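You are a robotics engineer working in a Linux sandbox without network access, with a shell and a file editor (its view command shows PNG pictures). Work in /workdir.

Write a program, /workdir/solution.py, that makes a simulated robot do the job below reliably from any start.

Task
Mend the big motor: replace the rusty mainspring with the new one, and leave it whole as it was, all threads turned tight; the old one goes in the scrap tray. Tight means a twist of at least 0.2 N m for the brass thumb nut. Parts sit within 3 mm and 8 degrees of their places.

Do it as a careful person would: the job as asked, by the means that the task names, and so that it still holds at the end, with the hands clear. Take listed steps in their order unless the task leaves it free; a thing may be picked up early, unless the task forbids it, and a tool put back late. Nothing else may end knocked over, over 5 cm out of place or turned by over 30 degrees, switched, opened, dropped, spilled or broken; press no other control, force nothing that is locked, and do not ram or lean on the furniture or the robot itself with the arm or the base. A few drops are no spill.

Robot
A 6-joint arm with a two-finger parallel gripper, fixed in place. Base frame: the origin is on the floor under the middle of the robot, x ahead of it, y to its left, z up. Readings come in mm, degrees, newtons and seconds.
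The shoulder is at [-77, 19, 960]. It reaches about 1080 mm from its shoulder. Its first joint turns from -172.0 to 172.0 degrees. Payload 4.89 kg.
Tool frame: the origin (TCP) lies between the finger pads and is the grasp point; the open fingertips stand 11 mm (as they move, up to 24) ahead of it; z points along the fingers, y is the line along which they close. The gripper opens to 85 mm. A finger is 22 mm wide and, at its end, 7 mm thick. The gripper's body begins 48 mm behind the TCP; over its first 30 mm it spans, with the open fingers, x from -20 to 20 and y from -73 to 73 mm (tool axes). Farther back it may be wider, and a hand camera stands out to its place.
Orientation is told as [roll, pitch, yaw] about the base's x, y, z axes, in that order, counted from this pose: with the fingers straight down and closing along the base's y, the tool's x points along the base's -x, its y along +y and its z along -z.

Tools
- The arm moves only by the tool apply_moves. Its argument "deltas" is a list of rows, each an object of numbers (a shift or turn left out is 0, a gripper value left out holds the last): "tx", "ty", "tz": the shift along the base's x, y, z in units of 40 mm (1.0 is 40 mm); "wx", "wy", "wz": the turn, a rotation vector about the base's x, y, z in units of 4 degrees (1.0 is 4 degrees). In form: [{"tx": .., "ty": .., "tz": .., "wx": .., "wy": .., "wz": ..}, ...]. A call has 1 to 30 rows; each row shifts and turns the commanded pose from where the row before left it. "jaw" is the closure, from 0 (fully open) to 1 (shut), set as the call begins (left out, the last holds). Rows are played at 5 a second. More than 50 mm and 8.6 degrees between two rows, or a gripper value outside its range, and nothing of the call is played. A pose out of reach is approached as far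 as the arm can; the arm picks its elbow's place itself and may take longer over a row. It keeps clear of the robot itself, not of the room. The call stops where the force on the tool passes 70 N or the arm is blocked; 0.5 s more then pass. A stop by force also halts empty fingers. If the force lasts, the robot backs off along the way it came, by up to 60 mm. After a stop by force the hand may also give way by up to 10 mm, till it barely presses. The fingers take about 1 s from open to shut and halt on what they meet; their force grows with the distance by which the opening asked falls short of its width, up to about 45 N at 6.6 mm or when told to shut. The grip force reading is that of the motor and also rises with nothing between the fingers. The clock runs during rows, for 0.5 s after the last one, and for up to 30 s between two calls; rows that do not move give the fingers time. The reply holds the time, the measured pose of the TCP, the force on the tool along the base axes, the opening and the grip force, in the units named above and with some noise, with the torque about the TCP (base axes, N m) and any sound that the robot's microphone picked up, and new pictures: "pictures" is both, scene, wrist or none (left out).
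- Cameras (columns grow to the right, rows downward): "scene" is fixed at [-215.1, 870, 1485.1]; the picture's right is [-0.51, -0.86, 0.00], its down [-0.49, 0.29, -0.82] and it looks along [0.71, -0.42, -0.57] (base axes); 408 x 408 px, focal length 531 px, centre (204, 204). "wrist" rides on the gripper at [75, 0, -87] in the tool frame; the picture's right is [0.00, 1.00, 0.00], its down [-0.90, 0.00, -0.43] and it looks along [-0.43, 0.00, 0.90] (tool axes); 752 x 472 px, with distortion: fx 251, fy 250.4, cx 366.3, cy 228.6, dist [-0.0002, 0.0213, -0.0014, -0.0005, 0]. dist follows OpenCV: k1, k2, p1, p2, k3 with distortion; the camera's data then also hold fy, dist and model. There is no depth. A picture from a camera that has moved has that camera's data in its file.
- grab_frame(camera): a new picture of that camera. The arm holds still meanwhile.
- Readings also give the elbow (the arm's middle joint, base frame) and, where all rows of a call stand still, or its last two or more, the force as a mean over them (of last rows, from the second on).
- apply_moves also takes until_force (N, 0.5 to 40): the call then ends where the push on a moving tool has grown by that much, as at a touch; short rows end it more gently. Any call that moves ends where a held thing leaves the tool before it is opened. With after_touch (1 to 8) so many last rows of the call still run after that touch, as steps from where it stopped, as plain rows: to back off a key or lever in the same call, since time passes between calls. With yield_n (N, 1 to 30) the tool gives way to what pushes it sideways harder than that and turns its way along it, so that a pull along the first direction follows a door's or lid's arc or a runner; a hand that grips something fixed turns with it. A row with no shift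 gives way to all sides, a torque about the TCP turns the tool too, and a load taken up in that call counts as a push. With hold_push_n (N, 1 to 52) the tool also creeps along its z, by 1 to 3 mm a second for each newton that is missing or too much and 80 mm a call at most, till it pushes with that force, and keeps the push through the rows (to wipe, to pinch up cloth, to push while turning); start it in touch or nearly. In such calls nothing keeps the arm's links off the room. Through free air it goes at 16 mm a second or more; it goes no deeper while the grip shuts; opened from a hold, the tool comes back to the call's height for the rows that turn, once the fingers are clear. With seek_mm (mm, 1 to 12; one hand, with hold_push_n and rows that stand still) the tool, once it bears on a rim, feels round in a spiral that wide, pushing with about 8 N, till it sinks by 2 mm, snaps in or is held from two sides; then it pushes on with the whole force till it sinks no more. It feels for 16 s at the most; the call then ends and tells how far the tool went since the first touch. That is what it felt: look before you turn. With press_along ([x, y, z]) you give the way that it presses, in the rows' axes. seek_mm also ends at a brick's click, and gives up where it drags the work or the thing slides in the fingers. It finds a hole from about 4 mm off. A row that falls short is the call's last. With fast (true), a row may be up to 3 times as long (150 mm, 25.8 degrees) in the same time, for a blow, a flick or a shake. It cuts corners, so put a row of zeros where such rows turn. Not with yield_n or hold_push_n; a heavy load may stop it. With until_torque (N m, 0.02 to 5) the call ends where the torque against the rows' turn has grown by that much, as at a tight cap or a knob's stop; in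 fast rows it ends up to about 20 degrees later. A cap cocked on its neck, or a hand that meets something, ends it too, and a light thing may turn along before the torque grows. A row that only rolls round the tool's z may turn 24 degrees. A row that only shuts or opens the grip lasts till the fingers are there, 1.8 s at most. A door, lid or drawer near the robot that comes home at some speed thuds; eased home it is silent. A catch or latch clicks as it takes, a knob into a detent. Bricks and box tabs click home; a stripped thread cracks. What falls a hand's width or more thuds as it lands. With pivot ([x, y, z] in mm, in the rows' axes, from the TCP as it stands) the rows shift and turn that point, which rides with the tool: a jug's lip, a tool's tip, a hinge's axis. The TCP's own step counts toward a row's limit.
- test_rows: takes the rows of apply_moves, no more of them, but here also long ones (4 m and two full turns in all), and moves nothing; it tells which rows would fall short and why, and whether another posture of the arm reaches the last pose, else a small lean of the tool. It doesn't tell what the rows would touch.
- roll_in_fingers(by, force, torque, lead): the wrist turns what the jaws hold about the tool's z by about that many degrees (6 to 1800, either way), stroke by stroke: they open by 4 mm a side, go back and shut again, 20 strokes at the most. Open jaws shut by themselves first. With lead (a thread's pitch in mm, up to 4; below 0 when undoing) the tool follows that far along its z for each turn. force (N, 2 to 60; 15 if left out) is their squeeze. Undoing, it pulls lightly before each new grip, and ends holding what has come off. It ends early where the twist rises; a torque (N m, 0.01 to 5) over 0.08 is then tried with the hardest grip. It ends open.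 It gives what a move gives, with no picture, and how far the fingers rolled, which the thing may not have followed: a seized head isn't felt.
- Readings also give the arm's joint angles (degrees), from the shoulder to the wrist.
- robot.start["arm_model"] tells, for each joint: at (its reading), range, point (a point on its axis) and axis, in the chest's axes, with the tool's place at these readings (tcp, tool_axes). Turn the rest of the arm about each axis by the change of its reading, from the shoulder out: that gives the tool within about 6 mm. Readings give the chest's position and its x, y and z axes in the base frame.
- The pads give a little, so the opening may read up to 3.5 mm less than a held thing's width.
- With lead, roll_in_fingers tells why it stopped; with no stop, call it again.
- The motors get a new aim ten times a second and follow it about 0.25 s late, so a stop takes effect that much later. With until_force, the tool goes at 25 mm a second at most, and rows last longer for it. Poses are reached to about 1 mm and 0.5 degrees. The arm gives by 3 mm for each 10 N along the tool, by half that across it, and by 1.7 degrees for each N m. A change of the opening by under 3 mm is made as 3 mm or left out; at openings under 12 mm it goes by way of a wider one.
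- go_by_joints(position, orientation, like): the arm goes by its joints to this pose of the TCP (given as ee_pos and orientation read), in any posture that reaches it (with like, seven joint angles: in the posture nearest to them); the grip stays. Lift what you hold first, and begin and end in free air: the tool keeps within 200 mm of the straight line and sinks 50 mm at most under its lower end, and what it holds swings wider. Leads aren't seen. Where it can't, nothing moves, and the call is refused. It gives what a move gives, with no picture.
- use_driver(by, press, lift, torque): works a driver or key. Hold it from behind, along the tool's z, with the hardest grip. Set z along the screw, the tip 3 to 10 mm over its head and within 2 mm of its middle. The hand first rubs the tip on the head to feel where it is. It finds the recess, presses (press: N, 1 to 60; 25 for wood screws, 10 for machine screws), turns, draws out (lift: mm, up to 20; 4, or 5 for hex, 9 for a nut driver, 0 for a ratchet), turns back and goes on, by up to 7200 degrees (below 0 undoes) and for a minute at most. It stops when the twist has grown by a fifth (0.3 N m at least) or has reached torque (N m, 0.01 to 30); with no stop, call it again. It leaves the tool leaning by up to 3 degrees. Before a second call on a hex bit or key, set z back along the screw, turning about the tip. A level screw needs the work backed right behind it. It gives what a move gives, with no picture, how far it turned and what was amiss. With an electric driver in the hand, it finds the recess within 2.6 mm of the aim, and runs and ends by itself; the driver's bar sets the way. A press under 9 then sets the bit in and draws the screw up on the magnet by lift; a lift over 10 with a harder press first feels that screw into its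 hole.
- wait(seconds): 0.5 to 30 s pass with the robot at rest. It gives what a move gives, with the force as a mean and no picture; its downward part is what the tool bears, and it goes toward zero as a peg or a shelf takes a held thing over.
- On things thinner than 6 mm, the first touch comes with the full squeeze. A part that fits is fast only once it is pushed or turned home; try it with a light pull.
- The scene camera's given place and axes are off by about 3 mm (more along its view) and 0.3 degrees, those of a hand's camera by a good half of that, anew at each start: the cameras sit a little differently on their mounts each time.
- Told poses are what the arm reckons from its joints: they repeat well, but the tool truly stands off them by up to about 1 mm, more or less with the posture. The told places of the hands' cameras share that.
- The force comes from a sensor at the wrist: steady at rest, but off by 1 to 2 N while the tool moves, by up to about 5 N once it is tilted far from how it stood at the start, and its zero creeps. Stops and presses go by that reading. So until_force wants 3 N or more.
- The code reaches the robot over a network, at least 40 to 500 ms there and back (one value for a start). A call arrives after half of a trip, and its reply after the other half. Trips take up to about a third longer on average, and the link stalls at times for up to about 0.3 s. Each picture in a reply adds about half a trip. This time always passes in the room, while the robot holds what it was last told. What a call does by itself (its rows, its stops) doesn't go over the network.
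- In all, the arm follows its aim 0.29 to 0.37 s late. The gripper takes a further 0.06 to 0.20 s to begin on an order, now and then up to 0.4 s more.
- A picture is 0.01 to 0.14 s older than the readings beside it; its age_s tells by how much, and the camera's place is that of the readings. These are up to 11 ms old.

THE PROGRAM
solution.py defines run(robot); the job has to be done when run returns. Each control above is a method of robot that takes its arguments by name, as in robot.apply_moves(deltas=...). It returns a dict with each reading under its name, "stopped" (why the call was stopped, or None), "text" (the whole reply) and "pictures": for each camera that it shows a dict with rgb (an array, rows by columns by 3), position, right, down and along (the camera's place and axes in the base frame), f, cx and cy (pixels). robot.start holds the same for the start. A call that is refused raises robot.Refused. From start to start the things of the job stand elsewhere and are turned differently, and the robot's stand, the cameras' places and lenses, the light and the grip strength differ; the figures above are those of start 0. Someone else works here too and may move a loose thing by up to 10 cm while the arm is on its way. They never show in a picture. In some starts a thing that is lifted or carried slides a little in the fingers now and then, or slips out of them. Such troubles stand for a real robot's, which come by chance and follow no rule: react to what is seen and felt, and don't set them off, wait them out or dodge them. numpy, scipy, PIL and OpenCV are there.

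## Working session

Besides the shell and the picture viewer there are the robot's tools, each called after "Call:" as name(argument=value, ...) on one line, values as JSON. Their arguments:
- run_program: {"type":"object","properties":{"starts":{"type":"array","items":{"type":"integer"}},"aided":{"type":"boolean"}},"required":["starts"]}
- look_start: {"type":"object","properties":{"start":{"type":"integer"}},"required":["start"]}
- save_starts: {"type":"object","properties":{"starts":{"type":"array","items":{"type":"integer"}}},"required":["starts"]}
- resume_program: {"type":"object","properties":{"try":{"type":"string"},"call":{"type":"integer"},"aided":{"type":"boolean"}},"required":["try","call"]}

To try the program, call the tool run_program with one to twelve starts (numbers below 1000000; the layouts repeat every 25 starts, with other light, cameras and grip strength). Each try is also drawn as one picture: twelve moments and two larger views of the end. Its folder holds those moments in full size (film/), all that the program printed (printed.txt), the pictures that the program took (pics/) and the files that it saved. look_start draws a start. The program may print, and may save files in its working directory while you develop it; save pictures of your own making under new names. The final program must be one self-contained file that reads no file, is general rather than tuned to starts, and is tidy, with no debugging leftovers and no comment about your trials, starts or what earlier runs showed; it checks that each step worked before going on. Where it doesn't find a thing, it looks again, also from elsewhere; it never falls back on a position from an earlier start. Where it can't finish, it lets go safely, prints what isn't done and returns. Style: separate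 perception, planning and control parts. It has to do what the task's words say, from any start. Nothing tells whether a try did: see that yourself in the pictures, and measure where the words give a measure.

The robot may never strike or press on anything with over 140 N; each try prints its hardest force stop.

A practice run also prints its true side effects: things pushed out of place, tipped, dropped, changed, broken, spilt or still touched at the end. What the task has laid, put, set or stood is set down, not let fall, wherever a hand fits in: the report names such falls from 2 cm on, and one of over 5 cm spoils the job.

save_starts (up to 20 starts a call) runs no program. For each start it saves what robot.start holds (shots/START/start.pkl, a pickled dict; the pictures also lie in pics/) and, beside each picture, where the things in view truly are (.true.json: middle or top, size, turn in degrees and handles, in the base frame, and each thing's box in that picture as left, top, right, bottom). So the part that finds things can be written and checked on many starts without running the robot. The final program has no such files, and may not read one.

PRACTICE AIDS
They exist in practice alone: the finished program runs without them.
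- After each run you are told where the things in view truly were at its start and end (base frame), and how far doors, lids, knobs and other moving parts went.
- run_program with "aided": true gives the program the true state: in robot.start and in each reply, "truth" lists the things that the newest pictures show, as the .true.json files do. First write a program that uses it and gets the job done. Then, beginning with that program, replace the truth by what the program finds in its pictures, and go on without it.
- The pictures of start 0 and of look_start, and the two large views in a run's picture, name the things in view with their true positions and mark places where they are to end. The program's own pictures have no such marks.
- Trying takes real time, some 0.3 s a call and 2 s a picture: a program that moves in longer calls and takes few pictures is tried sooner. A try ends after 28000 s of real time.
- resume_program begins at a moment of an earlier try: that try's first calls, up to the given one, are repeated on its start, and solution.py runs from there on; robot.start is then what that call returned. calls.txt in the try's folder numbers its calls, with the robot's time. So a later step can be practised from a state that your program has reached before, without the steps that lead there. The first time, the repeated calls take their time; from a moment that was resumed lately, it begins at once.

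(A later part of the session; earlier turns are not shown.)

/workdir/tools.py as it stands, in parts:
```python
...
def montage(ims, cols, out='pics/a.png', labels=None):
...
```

View /workdir/pics/a.png

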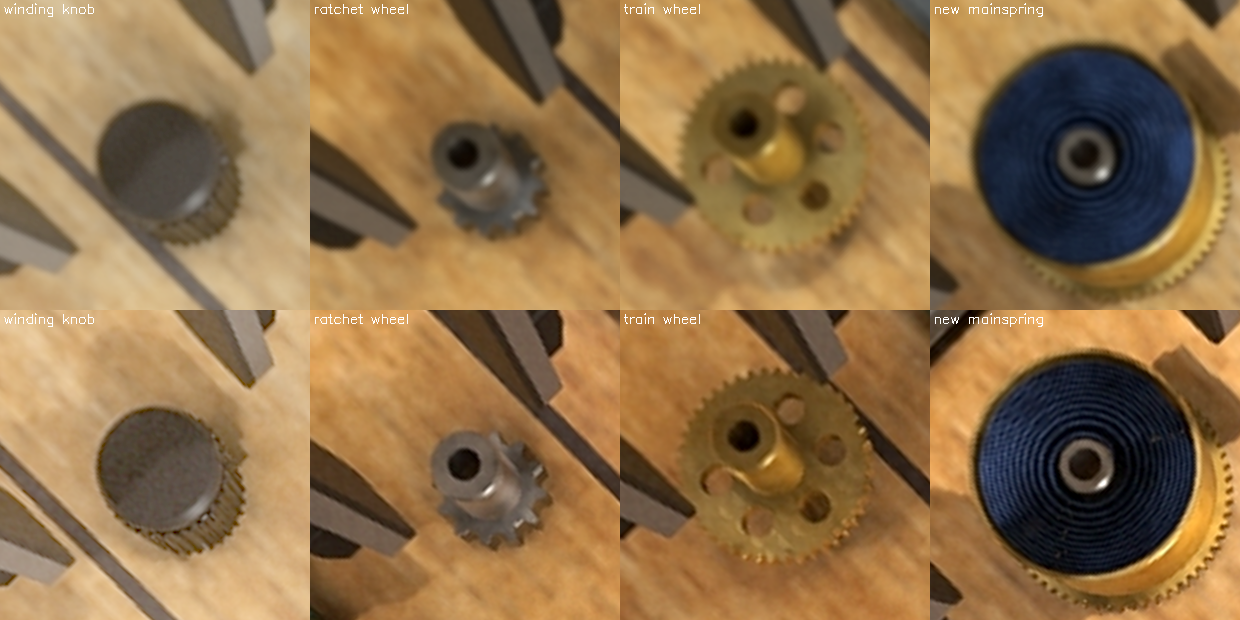

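Call:
run_program(starts=[112,113,114,115,116,117,118,119,120,121,122,123])

```text
start 112: the program ran to its end; ended at 1603 s after 449 calls; force stops 0; side effects: none; picture: runs/037_start112/film.png
truly, at the start (base frame, mm): new mainspring middle [677.0, 623.0, 769.0], turned 41.0 degrees; brass train wheel middle [550.0, 716.0, 795.0], turned -45.0 degrees; green top plate middle [541.0, 725.0, 812.0], turned -45.0 degrees; brass thumb nut middle [496.0, 770.0, 824.0], turned -45.0 degrees; brass thumb nut middle [586.0, 680.0, 824.0], turned -45.0 degrees; black winding knob middle [524.0, 742.0, 832.0], turned -45.0 degrees; rusty mainspring middle [524.0, 742.0, 785.0], turned -45.0 degrees; scrap tray top [750.0, 509.0, 764.0], turned -45.0 degrees; big clockwork motor middle [541.0, 725.0, 798.0], turned -45.0 degrees; scrap tray middle [750.0, 509.0, 772.0], turned -45.0 degrees
truly, at the end (base frame, mm): new mainspring middle [523.0, 741.0, 785.0], turned 41.0 degrees; brass train wheel middle [550.0, 716.0, 795.0], turned -44.0 degrees; green top plate middle [541.0, 725.0, 812.0], turned -45.0 degrees; brass thumb nut middle [496.0, 769.0, 824.0], turned -116.0 degrees; brass thumb nut middle [586.0, 680.0, 824.0], turned 42.0 degrees; black winding knob middle [524.0, 742.0, 832.0], turned -30.0 degrees; rusty mainspring middle [748.0, 508.0, 773.0], turned -135.0 degrees; scrap tray top [750.0, 509.0, 764.0], turned -45.0 degrees; big clockwork motor middle [541.0, 725.0, 798.0], turned -45.0 degrees; zero button middle [775.0, 782.0, 783.0], slid to -0.0 (shut 0.0, open 3.0); tachometer spindle middle [721.0, 865.0, 770.0], turned to -0.0 degrees (shut 0.0, open 360.0); hand tachometer middle [764.0, 798.0, 772.0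], turned 123.0 degrees; broken mainspring middle [785.0, 674.0, 764.0], turned -45.0 degrees; scrap tray middle [750.0, 509.0, 772.0], turned -45.0 degrees; cork work board middle [569.0, 1015.0, 764.0], turned -44.0 degrees; black lead plug middle [789.0, 944.0, 767.0], turned -45.0 degrees
truly, parts that move: zero button slides from 0 (shut) to 3 (open) mm: -0 at the start, -0 to -0 on the way, -0 at the end; tachometer spindle turns from 0 (shut) to 360 (open) degrees: -0 at the start, -0 to -0 on the way, -0 at the end; tachometer pointer turns from 0 (shut) to 270 (open) degrees: 0 at the start, 0 to 0 on the way, 0 at the end; kitchen scale tare button slides from 0 (shut) to 2 (open) mm: -0 at the start, -0 to -0 on the way, -0 at the end; smooth black clockwork motor drive shaft turns from 0 (shut) to 360 (open) degrees: 0 at the start, 0 to 0 on the way, 0 at the end
The motor is mended.

start 113: the program ran to its end; ended at 1907 s after 514 calls; force stops 0; side effects: none; picture: runs/037_start113/film.png
truly, at the start (base frame, mm): new mainspring middle [705.0, 558.0, 769.0], turned -50.0 degrees; brass train wheel middle [550.0, 645.0, 795.0], turned -45.0 degrees; green top plate middle [541.0, 654.0, 812.0], turned -45.0 degrees; brass thumb nut middle [496.0, 699.0, 824.0], turned -45.0 degrees; brass thumb nut middle [586.0, 609.0, 824.0], turned -45.0 degrees; black winding knob middle [524.0, 671.0, 832.0], turned -45.0 degrees; rusty mainspring middle [524.0, 671.0, 785.0], turned -45.0 degrees; scrap tray top [643.0, 450.0, 764.0], turned 65.0 degrees
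truly, at the end (base frame, mm): new mainspring middle [524.0, 671.0, 785.0], turned -50.0 degrees; brass train wheel middle [549.0, 645.0, 795.0], turned -46.0 degrees; green top plate middle [540.0, 654.0, 812.0], turned -45.0 degrees; brass thumb nut middle [496.0, 699.0, 824.0], turned 43.0 degrees; brass thumb nut middle [586.0, 609.0, 824.0], turned 50.0 degrees; black winding knob middle [524.0, 671.0, 832.0], turned -45.0 degrees; rusty mainspring middle [643.0, 450.0, 773.0], turned 155.0 degrees; scrap tray top [643.0, 450.0, 764.0], turned 65.0 degrees; big clockwork motor middle [541.0, 654.0, 798.0], turned -45.0 degrees; scrap tray middle [643.0, 450.0, 772.0], turned 65.0 degrees; tachometer spindle middle [721.0, 794.0, 770.0], turned to -0.0 degrees (shut 0.0, open 360.0); hand tachometer middle [764.0, 728.0, 772.0], turned 123.0 degrees; broken mainspring middle [785.0, 603.0, 764.0], turned -45.0 degrees; cork work board middle [569.0, 944.0, 764.0], turned -44.0 degrees; black lead plug middle [789.0, 874.0, 767.0], turned -45.0 degrees
truly, parts that move: zero button slides from 0 (shut) to 3 (open) mm: -0 at the start, -0 to -0 on the way, -0 at the end; tachometer spindle turns from 0 (shut) to 360 (open) degrees: -0 at the start, -0 to -0 on the way, -0 at the end; tachometer pointer turns from 0 (shut) to 270 (open) degrees: 0 at the start, 0 to 0 on the way, 0 at the end; kitchen scale tare button slides from 0 (shut) to 2 (open) mm: -0 at the start, -0 to -0 on the way, -0 at the end; smooth black clockwork motor winding square turns from 0 (shut) to -360 (open) degrees: 0 at the start, 0 to 0 on the way, 0 at the end; electric motor reversing lever turns from 0 (shut) to 28 (open) degrees: 0 at the start, 0 to 0 on the way, 0 at the end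; outer terminal nut turns from 0 (shut) to 360 (open) degrees: -0 at the start, -0 to -0 on the way, -0 at the end; inner terminal nut turns from 0 (shut) to 360 (open) degrees: -0 at the start, -0 to -0 on the way, -0 at the end
the train wheel slipped out of the fingers; trying again
the ratchet wheel slipped out of the fingers; trying again
The motor is mended.

start 114: the program ran to its end; ended at 1626 s after 470 calls; force stops 0; side effects: none; picture: runs/037_start114/film.png
truly, at the start (base frame, mm): new mainspring middle [669.0, 347.0, 769.0], turned -119.0 degrees; brass train wheel middle [620.0, 504.0, 795.0], turned -45.0 degrees; green top plate middle [612.0, 513.0, 812.0], turned -45.0 degrees; brass thumb nut middle [567.0, 558.0, 824.0], turned -45.0 degrees; brass thumb nut middle [657.0, 468.0, 824.0], turned -45.0 degrees; black winding knob middle [595.0, 530.0, 832.0], turned -45.0 degrees; rusty mainspring middle [595.0, 530.0, 785.0], turned -45.0 degrees; scrap tray top [820.0, 297.0, 764.0], turned -45.0 degrees
truly, at the end (base frame, mm): new mainspring middle [595.0, 530.0, 785.0], turned -119.0 degrees; brass train wheel middle [620.0, 504.0, 795.0], turned -45.0 degrees; green top plate middle [612.0, 513.0, 812.0], turned -45.0 degrees; brass thumb nut middle [567.0, 558.0, 824.0], turned 26.0 degrees; brass thumb nut middle [656.0, 467.0, 824.0], turned 4.0 degrees; black winding knob middle [595.0, 529.0, 832.0], turned -45.0 degrees; rusty mainspring middle [819.0, 297.0, 773.0], turned -135.0 degrees; scrap tray top [820.0, 297.0, 764.0], turned -45.0 degrees; big clockwork motor middle [611.0, 512.0, 798.0], turned -45.0 degrees; zero button middle [845.0, 570.0, 783.0], slid to -0.0 (shut 0.0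, open 3.0); tachometer spindle middle [791.0, 653.0, 770.0], turned to -0.0 degrees (shut 0.0, open 360.0); hand tachometer middle [834.0, 586.0, 772.0], turned 123.0 degrees; broken mainspring middle [855.0, 462.0, 764.0], turned -45.0 degrees; scrap tray middle [820.0, 297.0, 772.0], turned -45.0 degrees; cork work board middle [640.0, 803.0, 764.0], turned -44.0 degrees; black lead plug middle [859.0, 732.0, 767.0], turned -45.0 degrees
truly, parts that move: zero button slides from 0 (shut) to 3 (open) mm: -0 at the start, -0 to -0 on the way, -0 at the end; tachometer spindle turns from 0 (shut) to 360 (open) degrees: -0 at the start, -0 to -0 on the way, -0 at the end; tachometer pointer turns from 0 (shut) to 270 (open) degrees: 0 at the start, 0 to 0 on the way, 0 at the end; smooth black clockwork motor drive shaft turns from 0 (shut) to 360 (open) degrees: 0 at the start, 0 to 0 on the way, 0 at the end; kitchen scale tare button slides from 0 (shut) to 2 (open) mm: -0 at the start, -0 to -0 on the way, -0 at the end; smooth black clockwork motor winding square turns from 0 (shut) to -360 (open) degrees: 0 at the start, 0 to 0 on the way, 0 at the end; electric motor reversing lever turns from 0 (shut) to 28 (open) degrees: 0 at the start, 0 to 0 on the way, 0 at the end; smooth black motor brake lever turns from 0 (shut) to -22 (open) degrees: 0 at the start, 0 to 0 on the way, 0 at the end
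The motor is mended.

start 115: the program ran to its end; ended at 1758 s after 501 calls; force stops 0; side effects: none; picture: runs/037_start115/film.png
truly, at the start (base frame, mm): new mainspring middle [580.0, 525.0, 769.0], turned 56.0 degrees; green top plate middle [612.0, 654.0, 812.0], turned -45.0 degrees; brass thumb nut middle [567.0, 699.0, 824.0], turned -45.0 degrees; brass thumb nut middle [657.0, 609.0, 824.0], turned -45.0 degrees; black winding knob middle [595.0, 671.0, 832.0], turned -45.0 degrees; rusty mainspring middle [595.0, 671.0, 785.0], turned -45.0 degrees; scrap tray top [820.0, 438.0, 764.0], turned -45.0 degrees
truly, at the end (base frame, mm): new mainspring middle [595.0, 671.0, 785.0], turned 56.0 degrees; brass train wheel middle [620.0, 645.0, 795.0], turned -45.0 degrees; green top plate middle [611.0, 654.0, 812.0], turned -45.0 degrees; brass thumb nut middle [567.0, 699.0, 824.0], turned 45.0 degrees; brass thumb nut middle [656.0, 609.0, 824.0], turned -53.0 degrees; black winding knob middle [595.0, 671.0, 832.0], turned -45.0 degrees; rusty mainspring middle [820.0, 439.0, 773.0], turned -135.0 degrees; scrap tray top [820.0, 438.0, 764.0], turned -45.0 degrees; big clockwork motor middle [611.0, 654.0, 798.0], turned -45.0 degrees; tachometer spindle middle [791.0, 794.0, 770.0], turned to -0.0 degrees (shut 0.0, open 360.0); hand tachometer middle [834.0, 728.0, 772.0], turned 123.0 degrees; broken mainspring middle [855.0, 603.0, 764.0], turned -45.0 degrees; scrap tray middle [820.0, 438.0, 772.0], turned -45.0 degrees; cork work board middle [640.0, 944.0, 764.0], turned -44.0 degrees; black lead plug middle [859.0, 874.0, 767.0], turned -45.0 degrees
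truly, parts that move: zero button slides from 0 (shut) to 3 (open) mm: -0 at the start, -0 to -0 on the way, -0 at the end; tachometer pointer turns from 0 (shut) to 270 (open) degrees: 0 at the start, 0 to 0 on the way, 0 at the end; tachometer spindle turns from 0 (shut) to 360 (open) degrees: -0 at the start, -0 to -0 on the way, -0 at the end; kitchen scale tare button slides from 0 (shut) to 2 (open) mm: -0 at the start, -0 to -0 on the way, -0 at the end; smooth black clockwork motor winding square turns from 0 (shut) to -360 (open) degrees: 0 at the start, 0 to 0 on the way, 0 at the end
the second thumb nut slipped out of the fingers; trying again
the second thumb nut slipped out of the fingers; trying again
the rusty mainspring slipped out of the fingers; trying again
The motor is mended.

start 116: the program ran to its end; ended at 1942 s after 575 calls; force stops 0; side effects: none; picture: runs/037_start116/film.png
truly, at the start (base frame, mm): new mainspring middle [833.0, 512.0, 769.0], turned 71.0 degrees; brass train wheel middle [656.0, 610.0, 795.0], turned -45.0 degrees; green top plate middle [647.0, 619.0, 812.0], turned -45.0 degrees; brass thumb nut middle [602.0, 664.0, 824.0], turned -45.0 degrees; brass thumb nut middle [692.0, 574.0, 824.0], turned -45.0 degrees; black winding knob middle [630.0, 636.0, 832.0], turned -45.0 degrees; rusty mainspring middle [630.0, 636.0, 785.0], turned -45.0 degrees; scrap tray top [749.0, 407.0, 764.0], turned 52.0 degrees; scrap tray middle [749.0, 407.0, 772.0], turned 52.0 degrees; big clockwork motor middle [647.0, 619.0, 798.0], turned -45.0 degrees
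truly, at the end (base frame, mm): new mainspring middle [630.0, 636.0, 785.0], turned 131.0 degrees; brass train wheel middle [655.0, 611.0, 795.0], turned 158.0 degrees; green top plate middle [646.0, 619.0, 812.0], turned -45.0 degrees; brass thumb nut middle [602.0, 664.0, 824.0], turned 76.0 degrees; brass thumb nut middle [692.0, 574.0, 824.0], turned 55.0 degrees; black winding knob middle [630.0, 636.0, 832.0], turned -45.0 degrees; rusty mainspring middle [749.0, 407.0, 773.0], turned 143.0 degrees; scrap tray top [749.0, 407.0, 764.0], turned 52.0 degrees; big clockwork motor middle [647.0, 619.0, 798.0], turned -45.0 degrees; scrap tray middle [749.0, 407.0, 772.0], turned 52.0 degrees; zero button middle [880.0, 676.0, 783.0], slid to -0.0 (shut 0.0, open 3.0); tachometer spindle middle [826.0, 759.0, 770.0], turned to -0.0 degrees (shut 0.0, open 360.0); hand tachometer middle [869.0, 693.0, 772.0], turned 123.0 degrees; broken mainspring middle [890.0, 568.0, 764.0], turned -45.0 degrees; cork work board middle [675.0, 909.0, 764.0], turned -44.0 degrees; black lead plug middle [894.0, 839.0, 767.0], turned -45.0 degrees
truly, parts that move: zero button slides from 0 (shut) to 3 (open) mm: -0 at the start, -0 to -0 on the way, -0 at the end; tachometer spindle turns from 0 (shut) to 360 (open) degrees: -0 at the start, -0 to -0 on the way, -0 at the end; tachometer pointer turns from 0 (shut) to 270 (open) degrees: 0 at the start, 0 to 0 on the way, 0 at the end; kitchen scale tare button slides from 0 (shut) to 2 (open) mm: -0 at the start, -0 to -0 on the way, -0 at the end; smooth black clockwork motor winding square turns from 0 (shut) to -360 (open) degrees: 0 at the start, 0 to 0 on the way, 0 at the end; smooth black clockwork motor drive shaft turns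 from 0 (shut) to 360 (open) degrees: 0 at the start, 0 to 0 on the way, 0 at the end; electric motor reversing lever turns from 0 (shut) to 28 (open) degrees: 0 at the start, 0 to 0 on the way, 0 at the end; smooth black motor brake lever turns from 0 (shut) to -22 (open) degrees: 0 at the start, 0 to 0 on the way, 0 at the end
the train wheel is no longer where it was; trying again
The motor is mended.

start 117: the program ran to its end; ended at 1765 s after 511 calls; force stops 0; side effects: none; picture: runs/037_start117/film.png
truly, at the start (base frame, mm): new mainspring middle [711.0, 367.0, 769.0], turned -148.0 degrees; brass train wheel middle [656.0, 539.0, 795.0], turned -45.0 degrees; green top plate middle [647.0, 548.0, 812.0], turned -45.0 degrees; brass thumb nut middle [602.0, 593.0, 824.0], turned -45.0 degrees; brass thumb nut middle [692.0, 503.0, 824.0], turned -45.0 degrees; black winding knob middle [630.0, 565.0, 832.0], turned -45.0 degrees; rusty mainspring middle [630.0, 565.0, 785.0], turned -45.0 degrees; scrap tray top [856.0, 332.0, 764.0], turned -45.0 degrees
truly, at the end (base frame, mm): new mainspring middle [630.0, 565.0, 785.0], turned -148.0 degrees; brass train wheel middle [656.0, 539.0, 795.0], turned -45.0 degrees; green top plate middle [647.0, 548.0, 812.0], turned -45.0 degrees; brass thumb nut middle [602.0, 593.0, 824.0], turned 89.0 degrees; brass thumb nut middle [692.0, 503.0, 824.0], turned 6.0 degrees; black winding knob middle [630.0, 565.0, 832.0], turned -55.0 degrees; rusty mainspring middle [857.0, 333.0, 773.0], turned -135.0 degrees; scrap tray top [856.0, 332.0, 764.0], turned -45.0 degrees; big clockwork motor middle [647.0, 548.0, 798.0], turned -45.0 degrees; zero button middle [881.0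, 605.0, 783.0], slid to -0.0 (shut 0.0, open 3.0); tachometer spindle middle [827.0, 688.0, 770.0], turned to -0.0 degrees (shut 0.0, open 360.0); hand tachometer middle [870.0, 622.0, 772.0], turned 123.0 degrees; broken mainspring middle [891.0, 497.0, 764.0], turned -45.0 degrees; scrap tray middle [856.0, 332.0, 772.0], turned -45.0 degrees; cork work board middle [675.0, 838.0, 764.0], turned -44.0 degrees; black lead plug middle [895.0, 767.0, 767.0], turned -45.0 degrees
truly, parts that move: zero button slides from 0 (shut) to 3 (open) mm: -0 at the start, -0 to -0 on the way, -0 at the end; tachometer spindle turns from 0 (shut) to 360 (open) degrees: -0 at the start, -0 to -0 on the way, -0 at the end; tachometer pointer turns from 0 (shut) to 270 (open) degrees: 0 at the start, 0 to 0 on the way, 0 at the end; smooth black clockwork motor winding square turns from 0 (shut) to -360 (open) degrees: 0 at the start, 0 to 0 on the way, 0 at the end; smooth black clockwork motor drive shaft turns from 0 (shut) to 360 (open) degrees: 0 at the start, 0 to 0 on the way, 0 at the end; kitchen scale tare button slides from 0 (shut) to 2 (open) mm: -0 at the start, -0 to -0 on the way, -0 at the end; electric motor reversing lever turns from 0 (shut) to 28 (open) degrees: 0 at the start, 0 to 0 on the way, 0 at the end; smooth black motor brake lever turns from 0 (shut) to -22 (open) degrees: 0 at the start, 0 to 0 on the way, 0 at the end
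the first thumb nut slipped out of the fingers; trying again
The motor is mended.

start 118: the program ran to its end; ended at 1824 s after 471 calls; force stops 0; side effects: none; picture: runs/037_start118/film.png
truly, at the start (base frame, mm): new mainspring middle [647.0, 530.0, 769.0], turned 58.0 degrees; brass train wheel middle [550.0, 645.0, 795.0], turned -45.0 degrees; green top plate middle [541.0, 654.0, 812.0], turned -45.0 degrees; brass thumb nut middle [496.0, 699.0, 824.0], turned -45.0 degrees; brass thumb nut middle [586.0, 609.0, 824.0], turned -45.0 degrees; black winding knob middle [524.0, 671.0, 832.0], turned -45.0 degrees; rusty mainspring middle [524.0, 671.0, 785.0], turned -45.0 degrees; scrap tray top [749.0, 439.0, 764.0], turned -45.0 degrees
truly, at the end (base frame, mm): new mainspring middle [523.0, 671.0, 785.0], turned 60.0 degrees; brass train wheel middle [549.0, 645.0, 795.0], turned -45.0 degrees; green top plate middle [540.0, 655.0, 812.0], turned -45.0 degrees; brass thumb nut middle [495.0, 699.0, 824.0], turned 45.0 degrees; brass thumb nut middle [585.0, 609.0, 824.0], turned 23.0 degrees; black winding knob middle [523.0, 671.0, 832.0], turned -45.0 degrees; rusty mainspring middle [747.0, 438.0, 773.0], turned -134.0 degrees; scrap tray top [749.0, 439.0, 764.0], turned -45.0 degrees; big clockwork motor middle [540.0, 654.0, 798.0], turned -45.0 degrees; tachometer spindle middle [720.0, 794.0, 770.0], turned to -0.0 degrees (shut 0.0, open 360.0); hand tachometer middle [763.0, 728.0, 772.0], turned 123.0 degrees; broken mainspring middle [784.0, 604.0, 764.0], turned -45.0 degrees; scrap tray middle [749.0, 439.0, 772.0], turned -45.0 degrees; cork work board middle [569.0, 944.0, 764.0], turned -44.0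 degrees; black lead plug middle [788.0, 874.0, 767.0], turned -45.0 degrees
truly, parts that move: kitchen scale tare button slides from 0 (shut) to 2 (open) mm: -0 at the start, -0 to -0 on the way, -0 at the end; tachometer pointer turns from 0 (shut) to 270 (open) degrees: 0 at the start, 0 to 0 on the way, 0 at the end; tachometer spindle turns from 0 (shut) to 360 (open) degrees: -0 at the start, -0 to -0 on the way, -0 at the end; zero button slides from 0 (shut) to 3 (open) mm: -0 at the start, -0 to -0 on the way, -0 at the end; smooth black clockwork motor winding square turns from 0 (shut) to -360 (open) degrees: 0 at the start, 0 to 0 on the way, 0 at the end; electric motor reversing lever turns from 0 (shut) to 28 (open) degrees: 0 at the start, 0 to 0 on the way, 0 at the end; smooth black clockwork motor drive shaft turns from 0 (shut) to 360 (open) degrees: 0 at the start, 0 to 0 on the way, 0 at the end; smooth black motor brake lever turns from 0 (shut) to -22 (open) degrees: 0 at the start, 0 to 0 on the way, 0 at the end
The motor is mended.

start 119: the program ran to its end; ended at 1642 s after 433 calls; force stops 0; side effects: none; picture: runs/037_start119/film.png
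truly, at the start (base frame, mm): new mainspring middle [610.0, 413.0, 769.0], turned -110.0 degrees; brass train wheel middle [550.0, 575.0, 795.0], turned -45.0 degrees; green top plate middle [541.0, 584.0, 812.0], turned -45.0 degrees; brass thumb nut middle [496.0, 628.0, 824.0], turned -45.0 degrees; brass thumb nut middle [586.0, 539.0, 824.0], turned -45.0 degrees; black winding knob middle [524.0, 601.0, 832.0], turned -45.0 degrees; rusty mainspring middle [524.0, 601.0, 785.0], turned -45.0 degrees; scrap tray top [749.0, 368.0, 764.0], turned -45.0 degrees
truly, at the end (base frame, mm): new mainspring middle [523.0, 601.0, 785.0], turned -110.0 degrees; brass train wheel middle [549.0, 574.0, 795.0], turned -46.0 degrees; green top plate middle [540.0, 583.0, 812.0], turned -46.0 degrees; brass thumb nut middle [496.0, 628.0, 824.0], turned 47.0 degrees; brass thumb nut middle [585.0, 538.0, 824.0], turned 25.0 degrees; black winding knob middle [523.0, 600.0, 832.0], turned -45.0 degrees; rusty mainspring middle [749.0, 368.0, 773.0], turned -135.0 degrees; scrap tray top [749.0, 368.0, 764.0], turned -45.0 degrees; big clockwork motor middle [540.0, 583.0, 798.0], turned -46.0 degrees; tachometer spindle middle [720.0, 724.0, 770.0], turned to -0.0 degrees (shut 0.0, open 360.0); hand tachometer middle [763.0, 657.0, 772.0], turned 123.0 degrees; broken mainspring middle [784.0, 533.0, 764.0], turned -45.0 degrees; scrap tray middle [749.0, 368.0, 772.0], turned -45.0 degrees; cork work board middle [569.0, 874.0, 764.0], turned -44.0 degrees; black lead plug middle [788.0, 803.0, 767.0], turned -45.0 degrees
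truly, parts that move: tachometer pointer turns from 0 (shut) to 270 (open) degrees: 0 at the start, 0 to 0 on the way, 0 at the end; zero button slides from 0 (shut) to 3 (open) mm: -0 at the start, -0 to -0 on the way, -0 at the end; tachometer spindle turns from 0 (shut) to 360 (open) degrees: -0 at the start, -0 to -0 on the way, -0 at the end; kitchen scale tare button slides from 0 (shut) to 2 (open) mm: -0 at the start, -0 to -0 on the way, -0 at the end; smooth black clockwork motor winding square turns from 0 (shut) to -360 (open) degrees: 0 at the start, 0 to 0 on the way, 0 at the end; smooth black clockwork motor drive shaft turns from 0 (shut) to 360 (open) degrees: 0 at the start, 0 to 0 on the way, 0 at the end; electric motor reversing lever turns from 0 (shut) to 28 (open) degrees: 0 at the start, 0 to 0 on the way, 0 at the end; smooth black motor brake lever turns from 0 (shut) to -22 (open) degrees: 0 at the start, 0 to 0 on the way, 0 at the end
The motor is mended.

start 120: the program ran to its end; ended at 1579 s after 436 calls; force stops 0; side effects: none; picture: runs/037_start120/film.png
truly, at the start (base frame, mm): new mainspring middle [726.0, 517.0, 769.0], turned 179.0 degrees; brass train wheel middle [585.0, 610.0, 795.0], turned -45.0 degrees; green top plate middle [576.0, 619.0, 812.0], turned -45.0 degrees; brass thumb nut middle [531.0, 664.0, 824.0], turned -45.0 degrees; brass thumb nut middle [621.0, 574.0, 824.0], turned -45.0 degrees; black winding knob middle [559.0, 636.0, 832.0], turned -45.0 degrees; rusty mainspring middle [559.0, 636.0, 785.0], turned -45.0 degrees; scrap tray top [785.0, 403.0, 764.0], turned -45.0 degrees
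truly, at the end (base frame, mm): new mainspring middle [559.0, 636.0, 785.0], turned 179.0 degrees; brass train wheel middle [585.0, 610.0, 795.0], turned -45.0 degrees; green top plate middle [576.0, 619.0, 812.0], turned -45.0 degrees; brass thumb nut middle [531.0, 663.0, 824.0], turned -23.0 degrees; brass thumb nut middle [621.0, 574.0, 824.0], turned 25.0 degrees; black winding knob middle [559.0, 636.0, 832.0], turned -45.0 degrees; rusty mainspring middle [785.0, 403.0, 773.0], turned -135.0 degrees; scrap tray top [785.0, 403.0, 764.0], turned -45.0 degrees; big clockwork motor middle [576.0, 619.0, 798.0], turned -45.0 degrees; tachometer spindle middle [756.0, 759.0, 770.0], turned to -0.0 degrees (shut 0.0, open 360.0); hand tachometer middle [799.0, 692.0, 772.0], turned 123.0 degrees; broken mainspring middle [820.0, 568.0, 764.0], turned -45.0 degrees; scrap tray middle [785.0, 403.0, 772.0], turned -45.0 degrees; cork work board middle [605.0, 909.0, 764.0], turned -44.0 degrees; black lead plug middle [824.0, 838.0, 767.0], turned -45.0 degrees
truly, parts that move: tachometer spindle turns from 0 (shut) to 360 (open) degrees: -0 at the start, -0 to -0 on the way, -0 at the end; tachometer pointer turns from 0 (shut) to 270 (open) degrees: 0 at the start, 0 to 0 on the way, 0 at the end; zero button slides from 0 (shut) to 3 (open) mm: -0 at the start, -0 to -0 on the way, -0 at the end; smooth black clockwork motor winding square turns from 0 (shut) to -360 (open) degrees: 0 at the start, 0 to 0 on the way, 0 at the end; smooth black clockwork motor drive shaft turns from 0 (shut) to 360 (open) degrees: 0 at the start, 0 to 0 on the way, 0 at the end; kitchen scale tare button slides from 0 (shut) to 2 (open) mm: -0 at the start, -0 to -0 on the way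, -0 at the end; electric motor reversing lever turns from 0 (shut) to 28 (open) degrees: 0 at the start, 0 to 0 on the way, 0 at the end; smooth black motor brake lever turns from 0 (shut) to -22 (open) degrees: 0 at the start, 0 to 0 on the way, 0 at the end
The motor is mended.

start 121: the program ran to its end; ended at 1678 s after 470 calls; force stops 0; side effects: none; picture: runs/037_start121/film.png
truly, at the start (base frame, mm): new mainspring middle [739.0, 440.0, 769.0], turned 13.0 degrees; brass train wheel middle [656.0, 539.0, 795.0], turned -45.0 degrees; green top plate middle [647.0, 548.0, 812.0], turned -45.0 degrees; brass thumb nut middle [602.0, 593.0, 824.0], turned -45.0 degrees; brass thumb nut middle [692.0, 503.0, 824.0], turned -45.0 degrees; black winding knob middle [630.0, 565.0, 832.0], turned -45.0 degrees; rusty mainspring middle [630.0, 565.0, 785.0], turned -45.0 degrees; scrap tray top [824.0, 352.0, 764.0], turned 43.0 degrees; big clockwork motor middle [647.0, 548.0, 798.0], turned -45.0 degrees
truly, at the end (base frame, mm): new mainspring middle [630.0, 565.0, 785.0], turned 13.0 degrees; brass train wheel middle [655.0, 540.0, 795.0], turned -46.0 degrees; green top plate middle [646.0, 548.0, 812.0], turned -45.0 degrees; brass thumb nut middle [602.0, 593.0, 824.0], turned 24.0 degrees; brass thumb nut middle [692.0, 503.0, 824.0], turned 5.0 degrees; black winding knob middle [630.0, 565.0, 832.0], turned -45.0 degrees; rusty mainspring middle [824.0, 352.0, 773.0], turned 133.0 degrees; scrap tray top [824.0, 352.0, 764.0], turned 43.0 degrees; big clockwork motor middle [647.0, 548.0, 798.0], turned -45.0 degrees; zero button middle [880.0, 605.0, 783.0], slid to -0.0 (shut 0.0, open 3.0); tachometer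 spindle middle [826.0, 688.0, 770.0], turned to -0.0 degrees (shut 0.0, open 360.0); hand tachometer middle [870.0, 622.0, 772.0], turned 123.0 degrees; broken mainspring middle [890.0, 498.0, 764.0], turned -45.0 degrees; scrap tray middle [824.0, 352.0, 772.0], turned 43.0 degrees; cork work board middle [675.0, 838.0, 764.0], turned -44.0 degrees; black lead plug middle [894.0, 768.0, 767.0], turned -45.0 degrees
truly, parts that move: tachometer spindle turns from 0 (shut) to 360 (open) degrees: -0 at the start, -0 to -0 on the way, -0 at the end; tachometer pointer turns from 0 (shut) to 270 (open) degrees: 0 at the start, 0 to 0 on the way, 0 at the end; zero button slides from 0 (shut) to 3 (open) mm: -0 at the start, -0 to -0 on the way, -0 at the end; smooth black clockwork motor drive shaft turns from 0 (shut) to 360 (open) degrees: 0 at the start, 0 to 0 on the way, 0 at the end; kitchen scale tare button slides from 0 (shut) to 2 (open) mm: -0 at the start, -0 to -0 on the way, -0 at the end; smooth black clockwork motor winding square turns from 0 (shut) to -360 (open) degrees: 0 at the start, 0 to 0 on the way, 0 at the end; smooth black motor brake lever turns from 0 (shut) to -22 (open) degrees: 0 at the start, 0 to 0 on the way, 0 at the end; smooth black motor reversing lever turns from 0 (shut) to -20 (open) degrees: 0 at the start, 0 to 0 on the way, 0 at the end
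the train wheel is no longer where it was; trying again
The motor is mended.

start 122: the program ran to its end; ended at 1646 s after 479 calls; force stops 0; side effects: none; picture: runs/037_start122/film.png
truly, at the start (base frame, mm): new mainspring middle [532.0, 752.0, 769.0], turned 95.0 degrees; brass train wheel middle [620.0, 575.0, 795.0], turned -45.0 degrees; green top plate middle [612.0, 583.0, 812.0], turned -45.0 degrees; brass thumb nut middle [567.0, 628.0, 824.0], turned -45.0 degrees; brass thumb nut middle [657.0, 538.0, 824.0], turned -45.0 degrees; black winding knob middle [595.0, 600.0, 832.0], turned -45.0 degrees; rusty mainspring middle [595.0, 600.0, 785.0], turned -45.0 degrees; scrap tray top [820.0, 368.0, 764.0], turned -45.0 degrees
truly, at the end (base frame, mm): new mainspring middle [595.0, 600.0, 785.0], turned 94.0 degrees; brass train wheel middle [620.0, 574.0, 795.0], turned -46.0 degrees; green top plate middle [611.0, 583.0, 812.0], turned -45.0 degrees; brass thumb nut middle [567.0, 628.0, 824.0], turned 47.0 degrees; brass thumb nut middle [656.0, 538.0, 824.0], turned 25.0 degrees; black winding knob middle [595.0, 600.0, 832.0], turned -45.0 degrees; rusty mainspring middle [820.0, 368.0, 773.0], turned -135.0 degrees; scrap tray top [820.0, 368.0, 764.0], turned -45.0 degrees; big clockwork motor middle [612.0, 583.0, 798.0], turned -45.0 degrees; zero button middle [845.0, 640.0, 783.0], slid to -0.0 (shut 0.0, open 3.0); tachometer spindle middle [791.0, 723.0, 770.0], turned to -0.0 degrees (shut 0.0, open 360.0); hand tachometer middle [834.0, 657.0, 772.0], turned 123.0 degrees; broken mainspring middle [855.0, 533.0, 764.0], turned -45.0 degrees; scrap tray middle [820.0, 368.0, 772.0], turned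 -45.0 degrees; cork work board middle [640.0, 873.0, 764.0], turned -44.0 degrees; black lead plug middle [859.0, 803.0, 767.0], turned -45.0 degrees
truly, parts that move: tachometer spindle turns from 0 (shut) to 360 (open) degrees: -0 at the start, -0 to -0 on the way, -0 at the end; tachometer pointer turns from 0 (shut) to 270 (open) degrees: 0 at the start, 0 to 0 on the way, 0 at the end; zero button slides from 0 (shut) to 3 (open) mm: -0 at the start, -0 to -0 on the way, -0 at the end; smooth black clockwork motor winding square turns from 0 (shut) to -360 (open) degrees: 0 at the start, 0 to 0 on the way, 0 at the end; smooth black clockwork motor drive shaft turns from 0 (shut) to 360 (open) degrees: 0 at the start, 0 to 0 on the way, 0 at the end; kitchen scale tare button slides from 0 (shut) to 2 (open) mm: -0 at the start, -0 to -0 on the way, -0 at the end; smooth black motor brake lever turns from 0 (shut) to -22 (open) degrees: 0 at the start, 0 to 0 on the way, 0 at the end; smooth black motor reversing lever turns from 0 (shut) to -20 (open) degrees: 0 at the start, 0 to 0 on the way, 0 at the end
the new mainspring is no longer where it was; trying again
The motor is mended.

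start 123: the program ran to its end; ended at 1661 s after 486 calls; force stops 0; side effects: none; picture: runs/037_start123/film.png
truly, at the start (base frame, mm): new mainspring middle [521.0, 525.0, 769.0], turned 2.0 degrees; brass train wheel middle [620.0, 575.0, 795.0], turned -45.0 degrees; green top plate middle [612.0, 583.0, 812.0], turned -45.0 degrees; brass thumb nut middle [567.0, 628.0, 824.0], turned -45.0 degrees; brass thumb nut middle [657.0, 538.0, 824.0], turned -45.0 degrees; black winding knob middle [595.0, 600.0, 832.0], turned -45.0 degrees; rusty mainspring middle [595.0, 600.0, 785.0], turned -45.0 degrees; scrap tray top [820.0, 368.0, 764.0], turned -45.0 degrees; scrap tray middle [820.0, 368.0, 772.0], turned -45.0 degrees
truly, at the end (base frame, mm): new mainspring middle [595.0, 601.0, 785.0], turned 2.0 degrees; brass train wheel middle [620.0, 575.0, 795.0], turned -43.0 degrees; green top plate middle [611.0, 584.0, 812.0], turned -45.0 degrees; brass thumb nut middle [566.0, 628.0, 824.0], turned -131.0 degrees; brass thumb nut middle [656.0, 539.0, 824.0], turned 25.0 degrees; black winding knob middle [594.0, 600.0, 832.0], turned -45.0 degrees; rusty mainspring middle [821.0, 368.0, 773.0], turned -135.0 degrees; scrap tray top [820.0, 368.0, 764.0], turned -45.0 degrees; big clockwork motor middle [611.0, 583.0, 798.0], turned -45.0 degrees; zero button middle [845.0, 640.0, 783.0], slid to -0.0 (shut 0.0, open 3.0); tachometer spindle middle [791.0, 723.0, 770.0], turned to -0.0 degrees (shut 0.0, open 360.0); hand tachometer middle [834.0, 657.0, 772.0], turned 123.0 degrees; broken mainspring middle [855.0, 533.0, 764.0], turned -45.0 degrees; scrap tray middle [820.0, 368.0, 772.0], turned -45.0 degrees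; cork work board middle [640.0, 873.0, 764.0], turned -44.0 degrees; black lead plug middle [859.0, 803.0, 767.0], turned -45.0 degrees
truly, parts that move: zero button slides from 0 (shut) to 3 (open) mm: -0 at the start, -0 to -0 on the way, -0 at the end; tachometer spindle turns from 0 (shut) to 360 (open) degrees: -0 at the start, -0 to -0 on the way, -0 at the end; tachometer pointer turns from 0 (shut) to 270 (open) degrees: 0 at the start, 0 to 0 on the way, 0 at the end; smooth black clockwork motor winding square turns from 0 (shut) to -360 (open) degrees: 0 at the start, 0 to 0 on the way, 0 at the end; smooth black clockwork motor drive shaft turns from 0 (shut) to 360 (open) degrees: 0 at the start, 0 to 0 on the way, 0 at the end; kitchen scale tare button slides from 0 (shut) to 2 (open) mm: -0 at the start, -0 to -0 on the way, -0 at the end; electric motor reversing lever turns from 0 (shut) to 28 (open) degrees: 0 at the start, 0 to 0 on the way, 0 at the end; smooth black motor brake lever turns from 0 (shut) to -22 (open) degrees: 0 at the start, 0 to 0 on the way, 0 at the end
the train wheel slipped out of the fingers; trying again
The motor is mended.
```

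```bash
cd /workdir; md5sum solution.py runs/036_start100/solution.py runs/037_start123/solution.py; grep -c "" solution.py; grep -l "slipped out" runs/03[67]_start*/printed.txt | wc -l; cat runs/03[67]_start*/printed.txt | grep -c "slipped out"; grep -l "no longer where" runs/03[67]_start*/printed.txt | wc -l; grep -l "is mended" runs/03[67]_start*/printed.txt | wc -l; cat > /tmp/x.py <<'E'
from tools import *
import glob
ims=[];labs=[]
for run,s in [('037',s) for s in range(112,124)]+[('036',107)]:
    f=cv2.imread(sorted(glob.glob(f'runs/{run}_start{s}/film/*.png'))[-1])[...,::-1]
    ims.append(cv2.resize(f,(400,250),interpolation=cv2.INTER_AREA)); labs.append(s)
montage(ims,3,labels=labs)
E
python3 -u - < /tmp/x.py
```

```text
2c657b21e977673af6567072f0193968  solution.py
2c657b21e977673af6567072f0193968  runs/036_start100/solution.py
2c657b21e977673af6567072f0193968  runs/037_start123/solution.py
1848
9
12
6
24
```

View /workdir/pics/a.png

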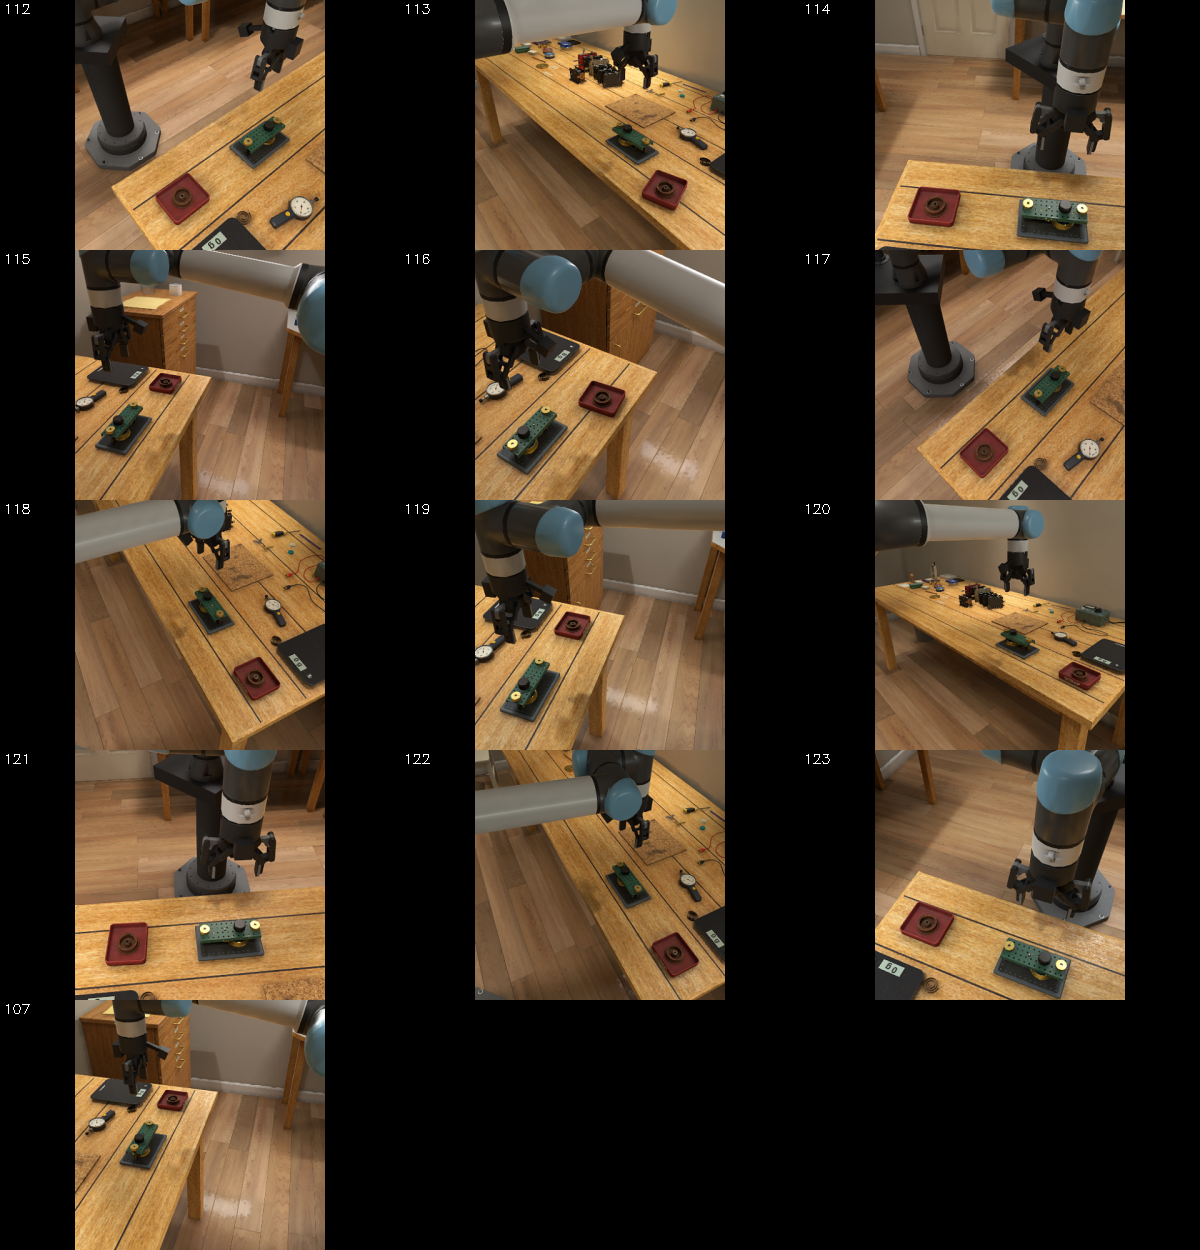

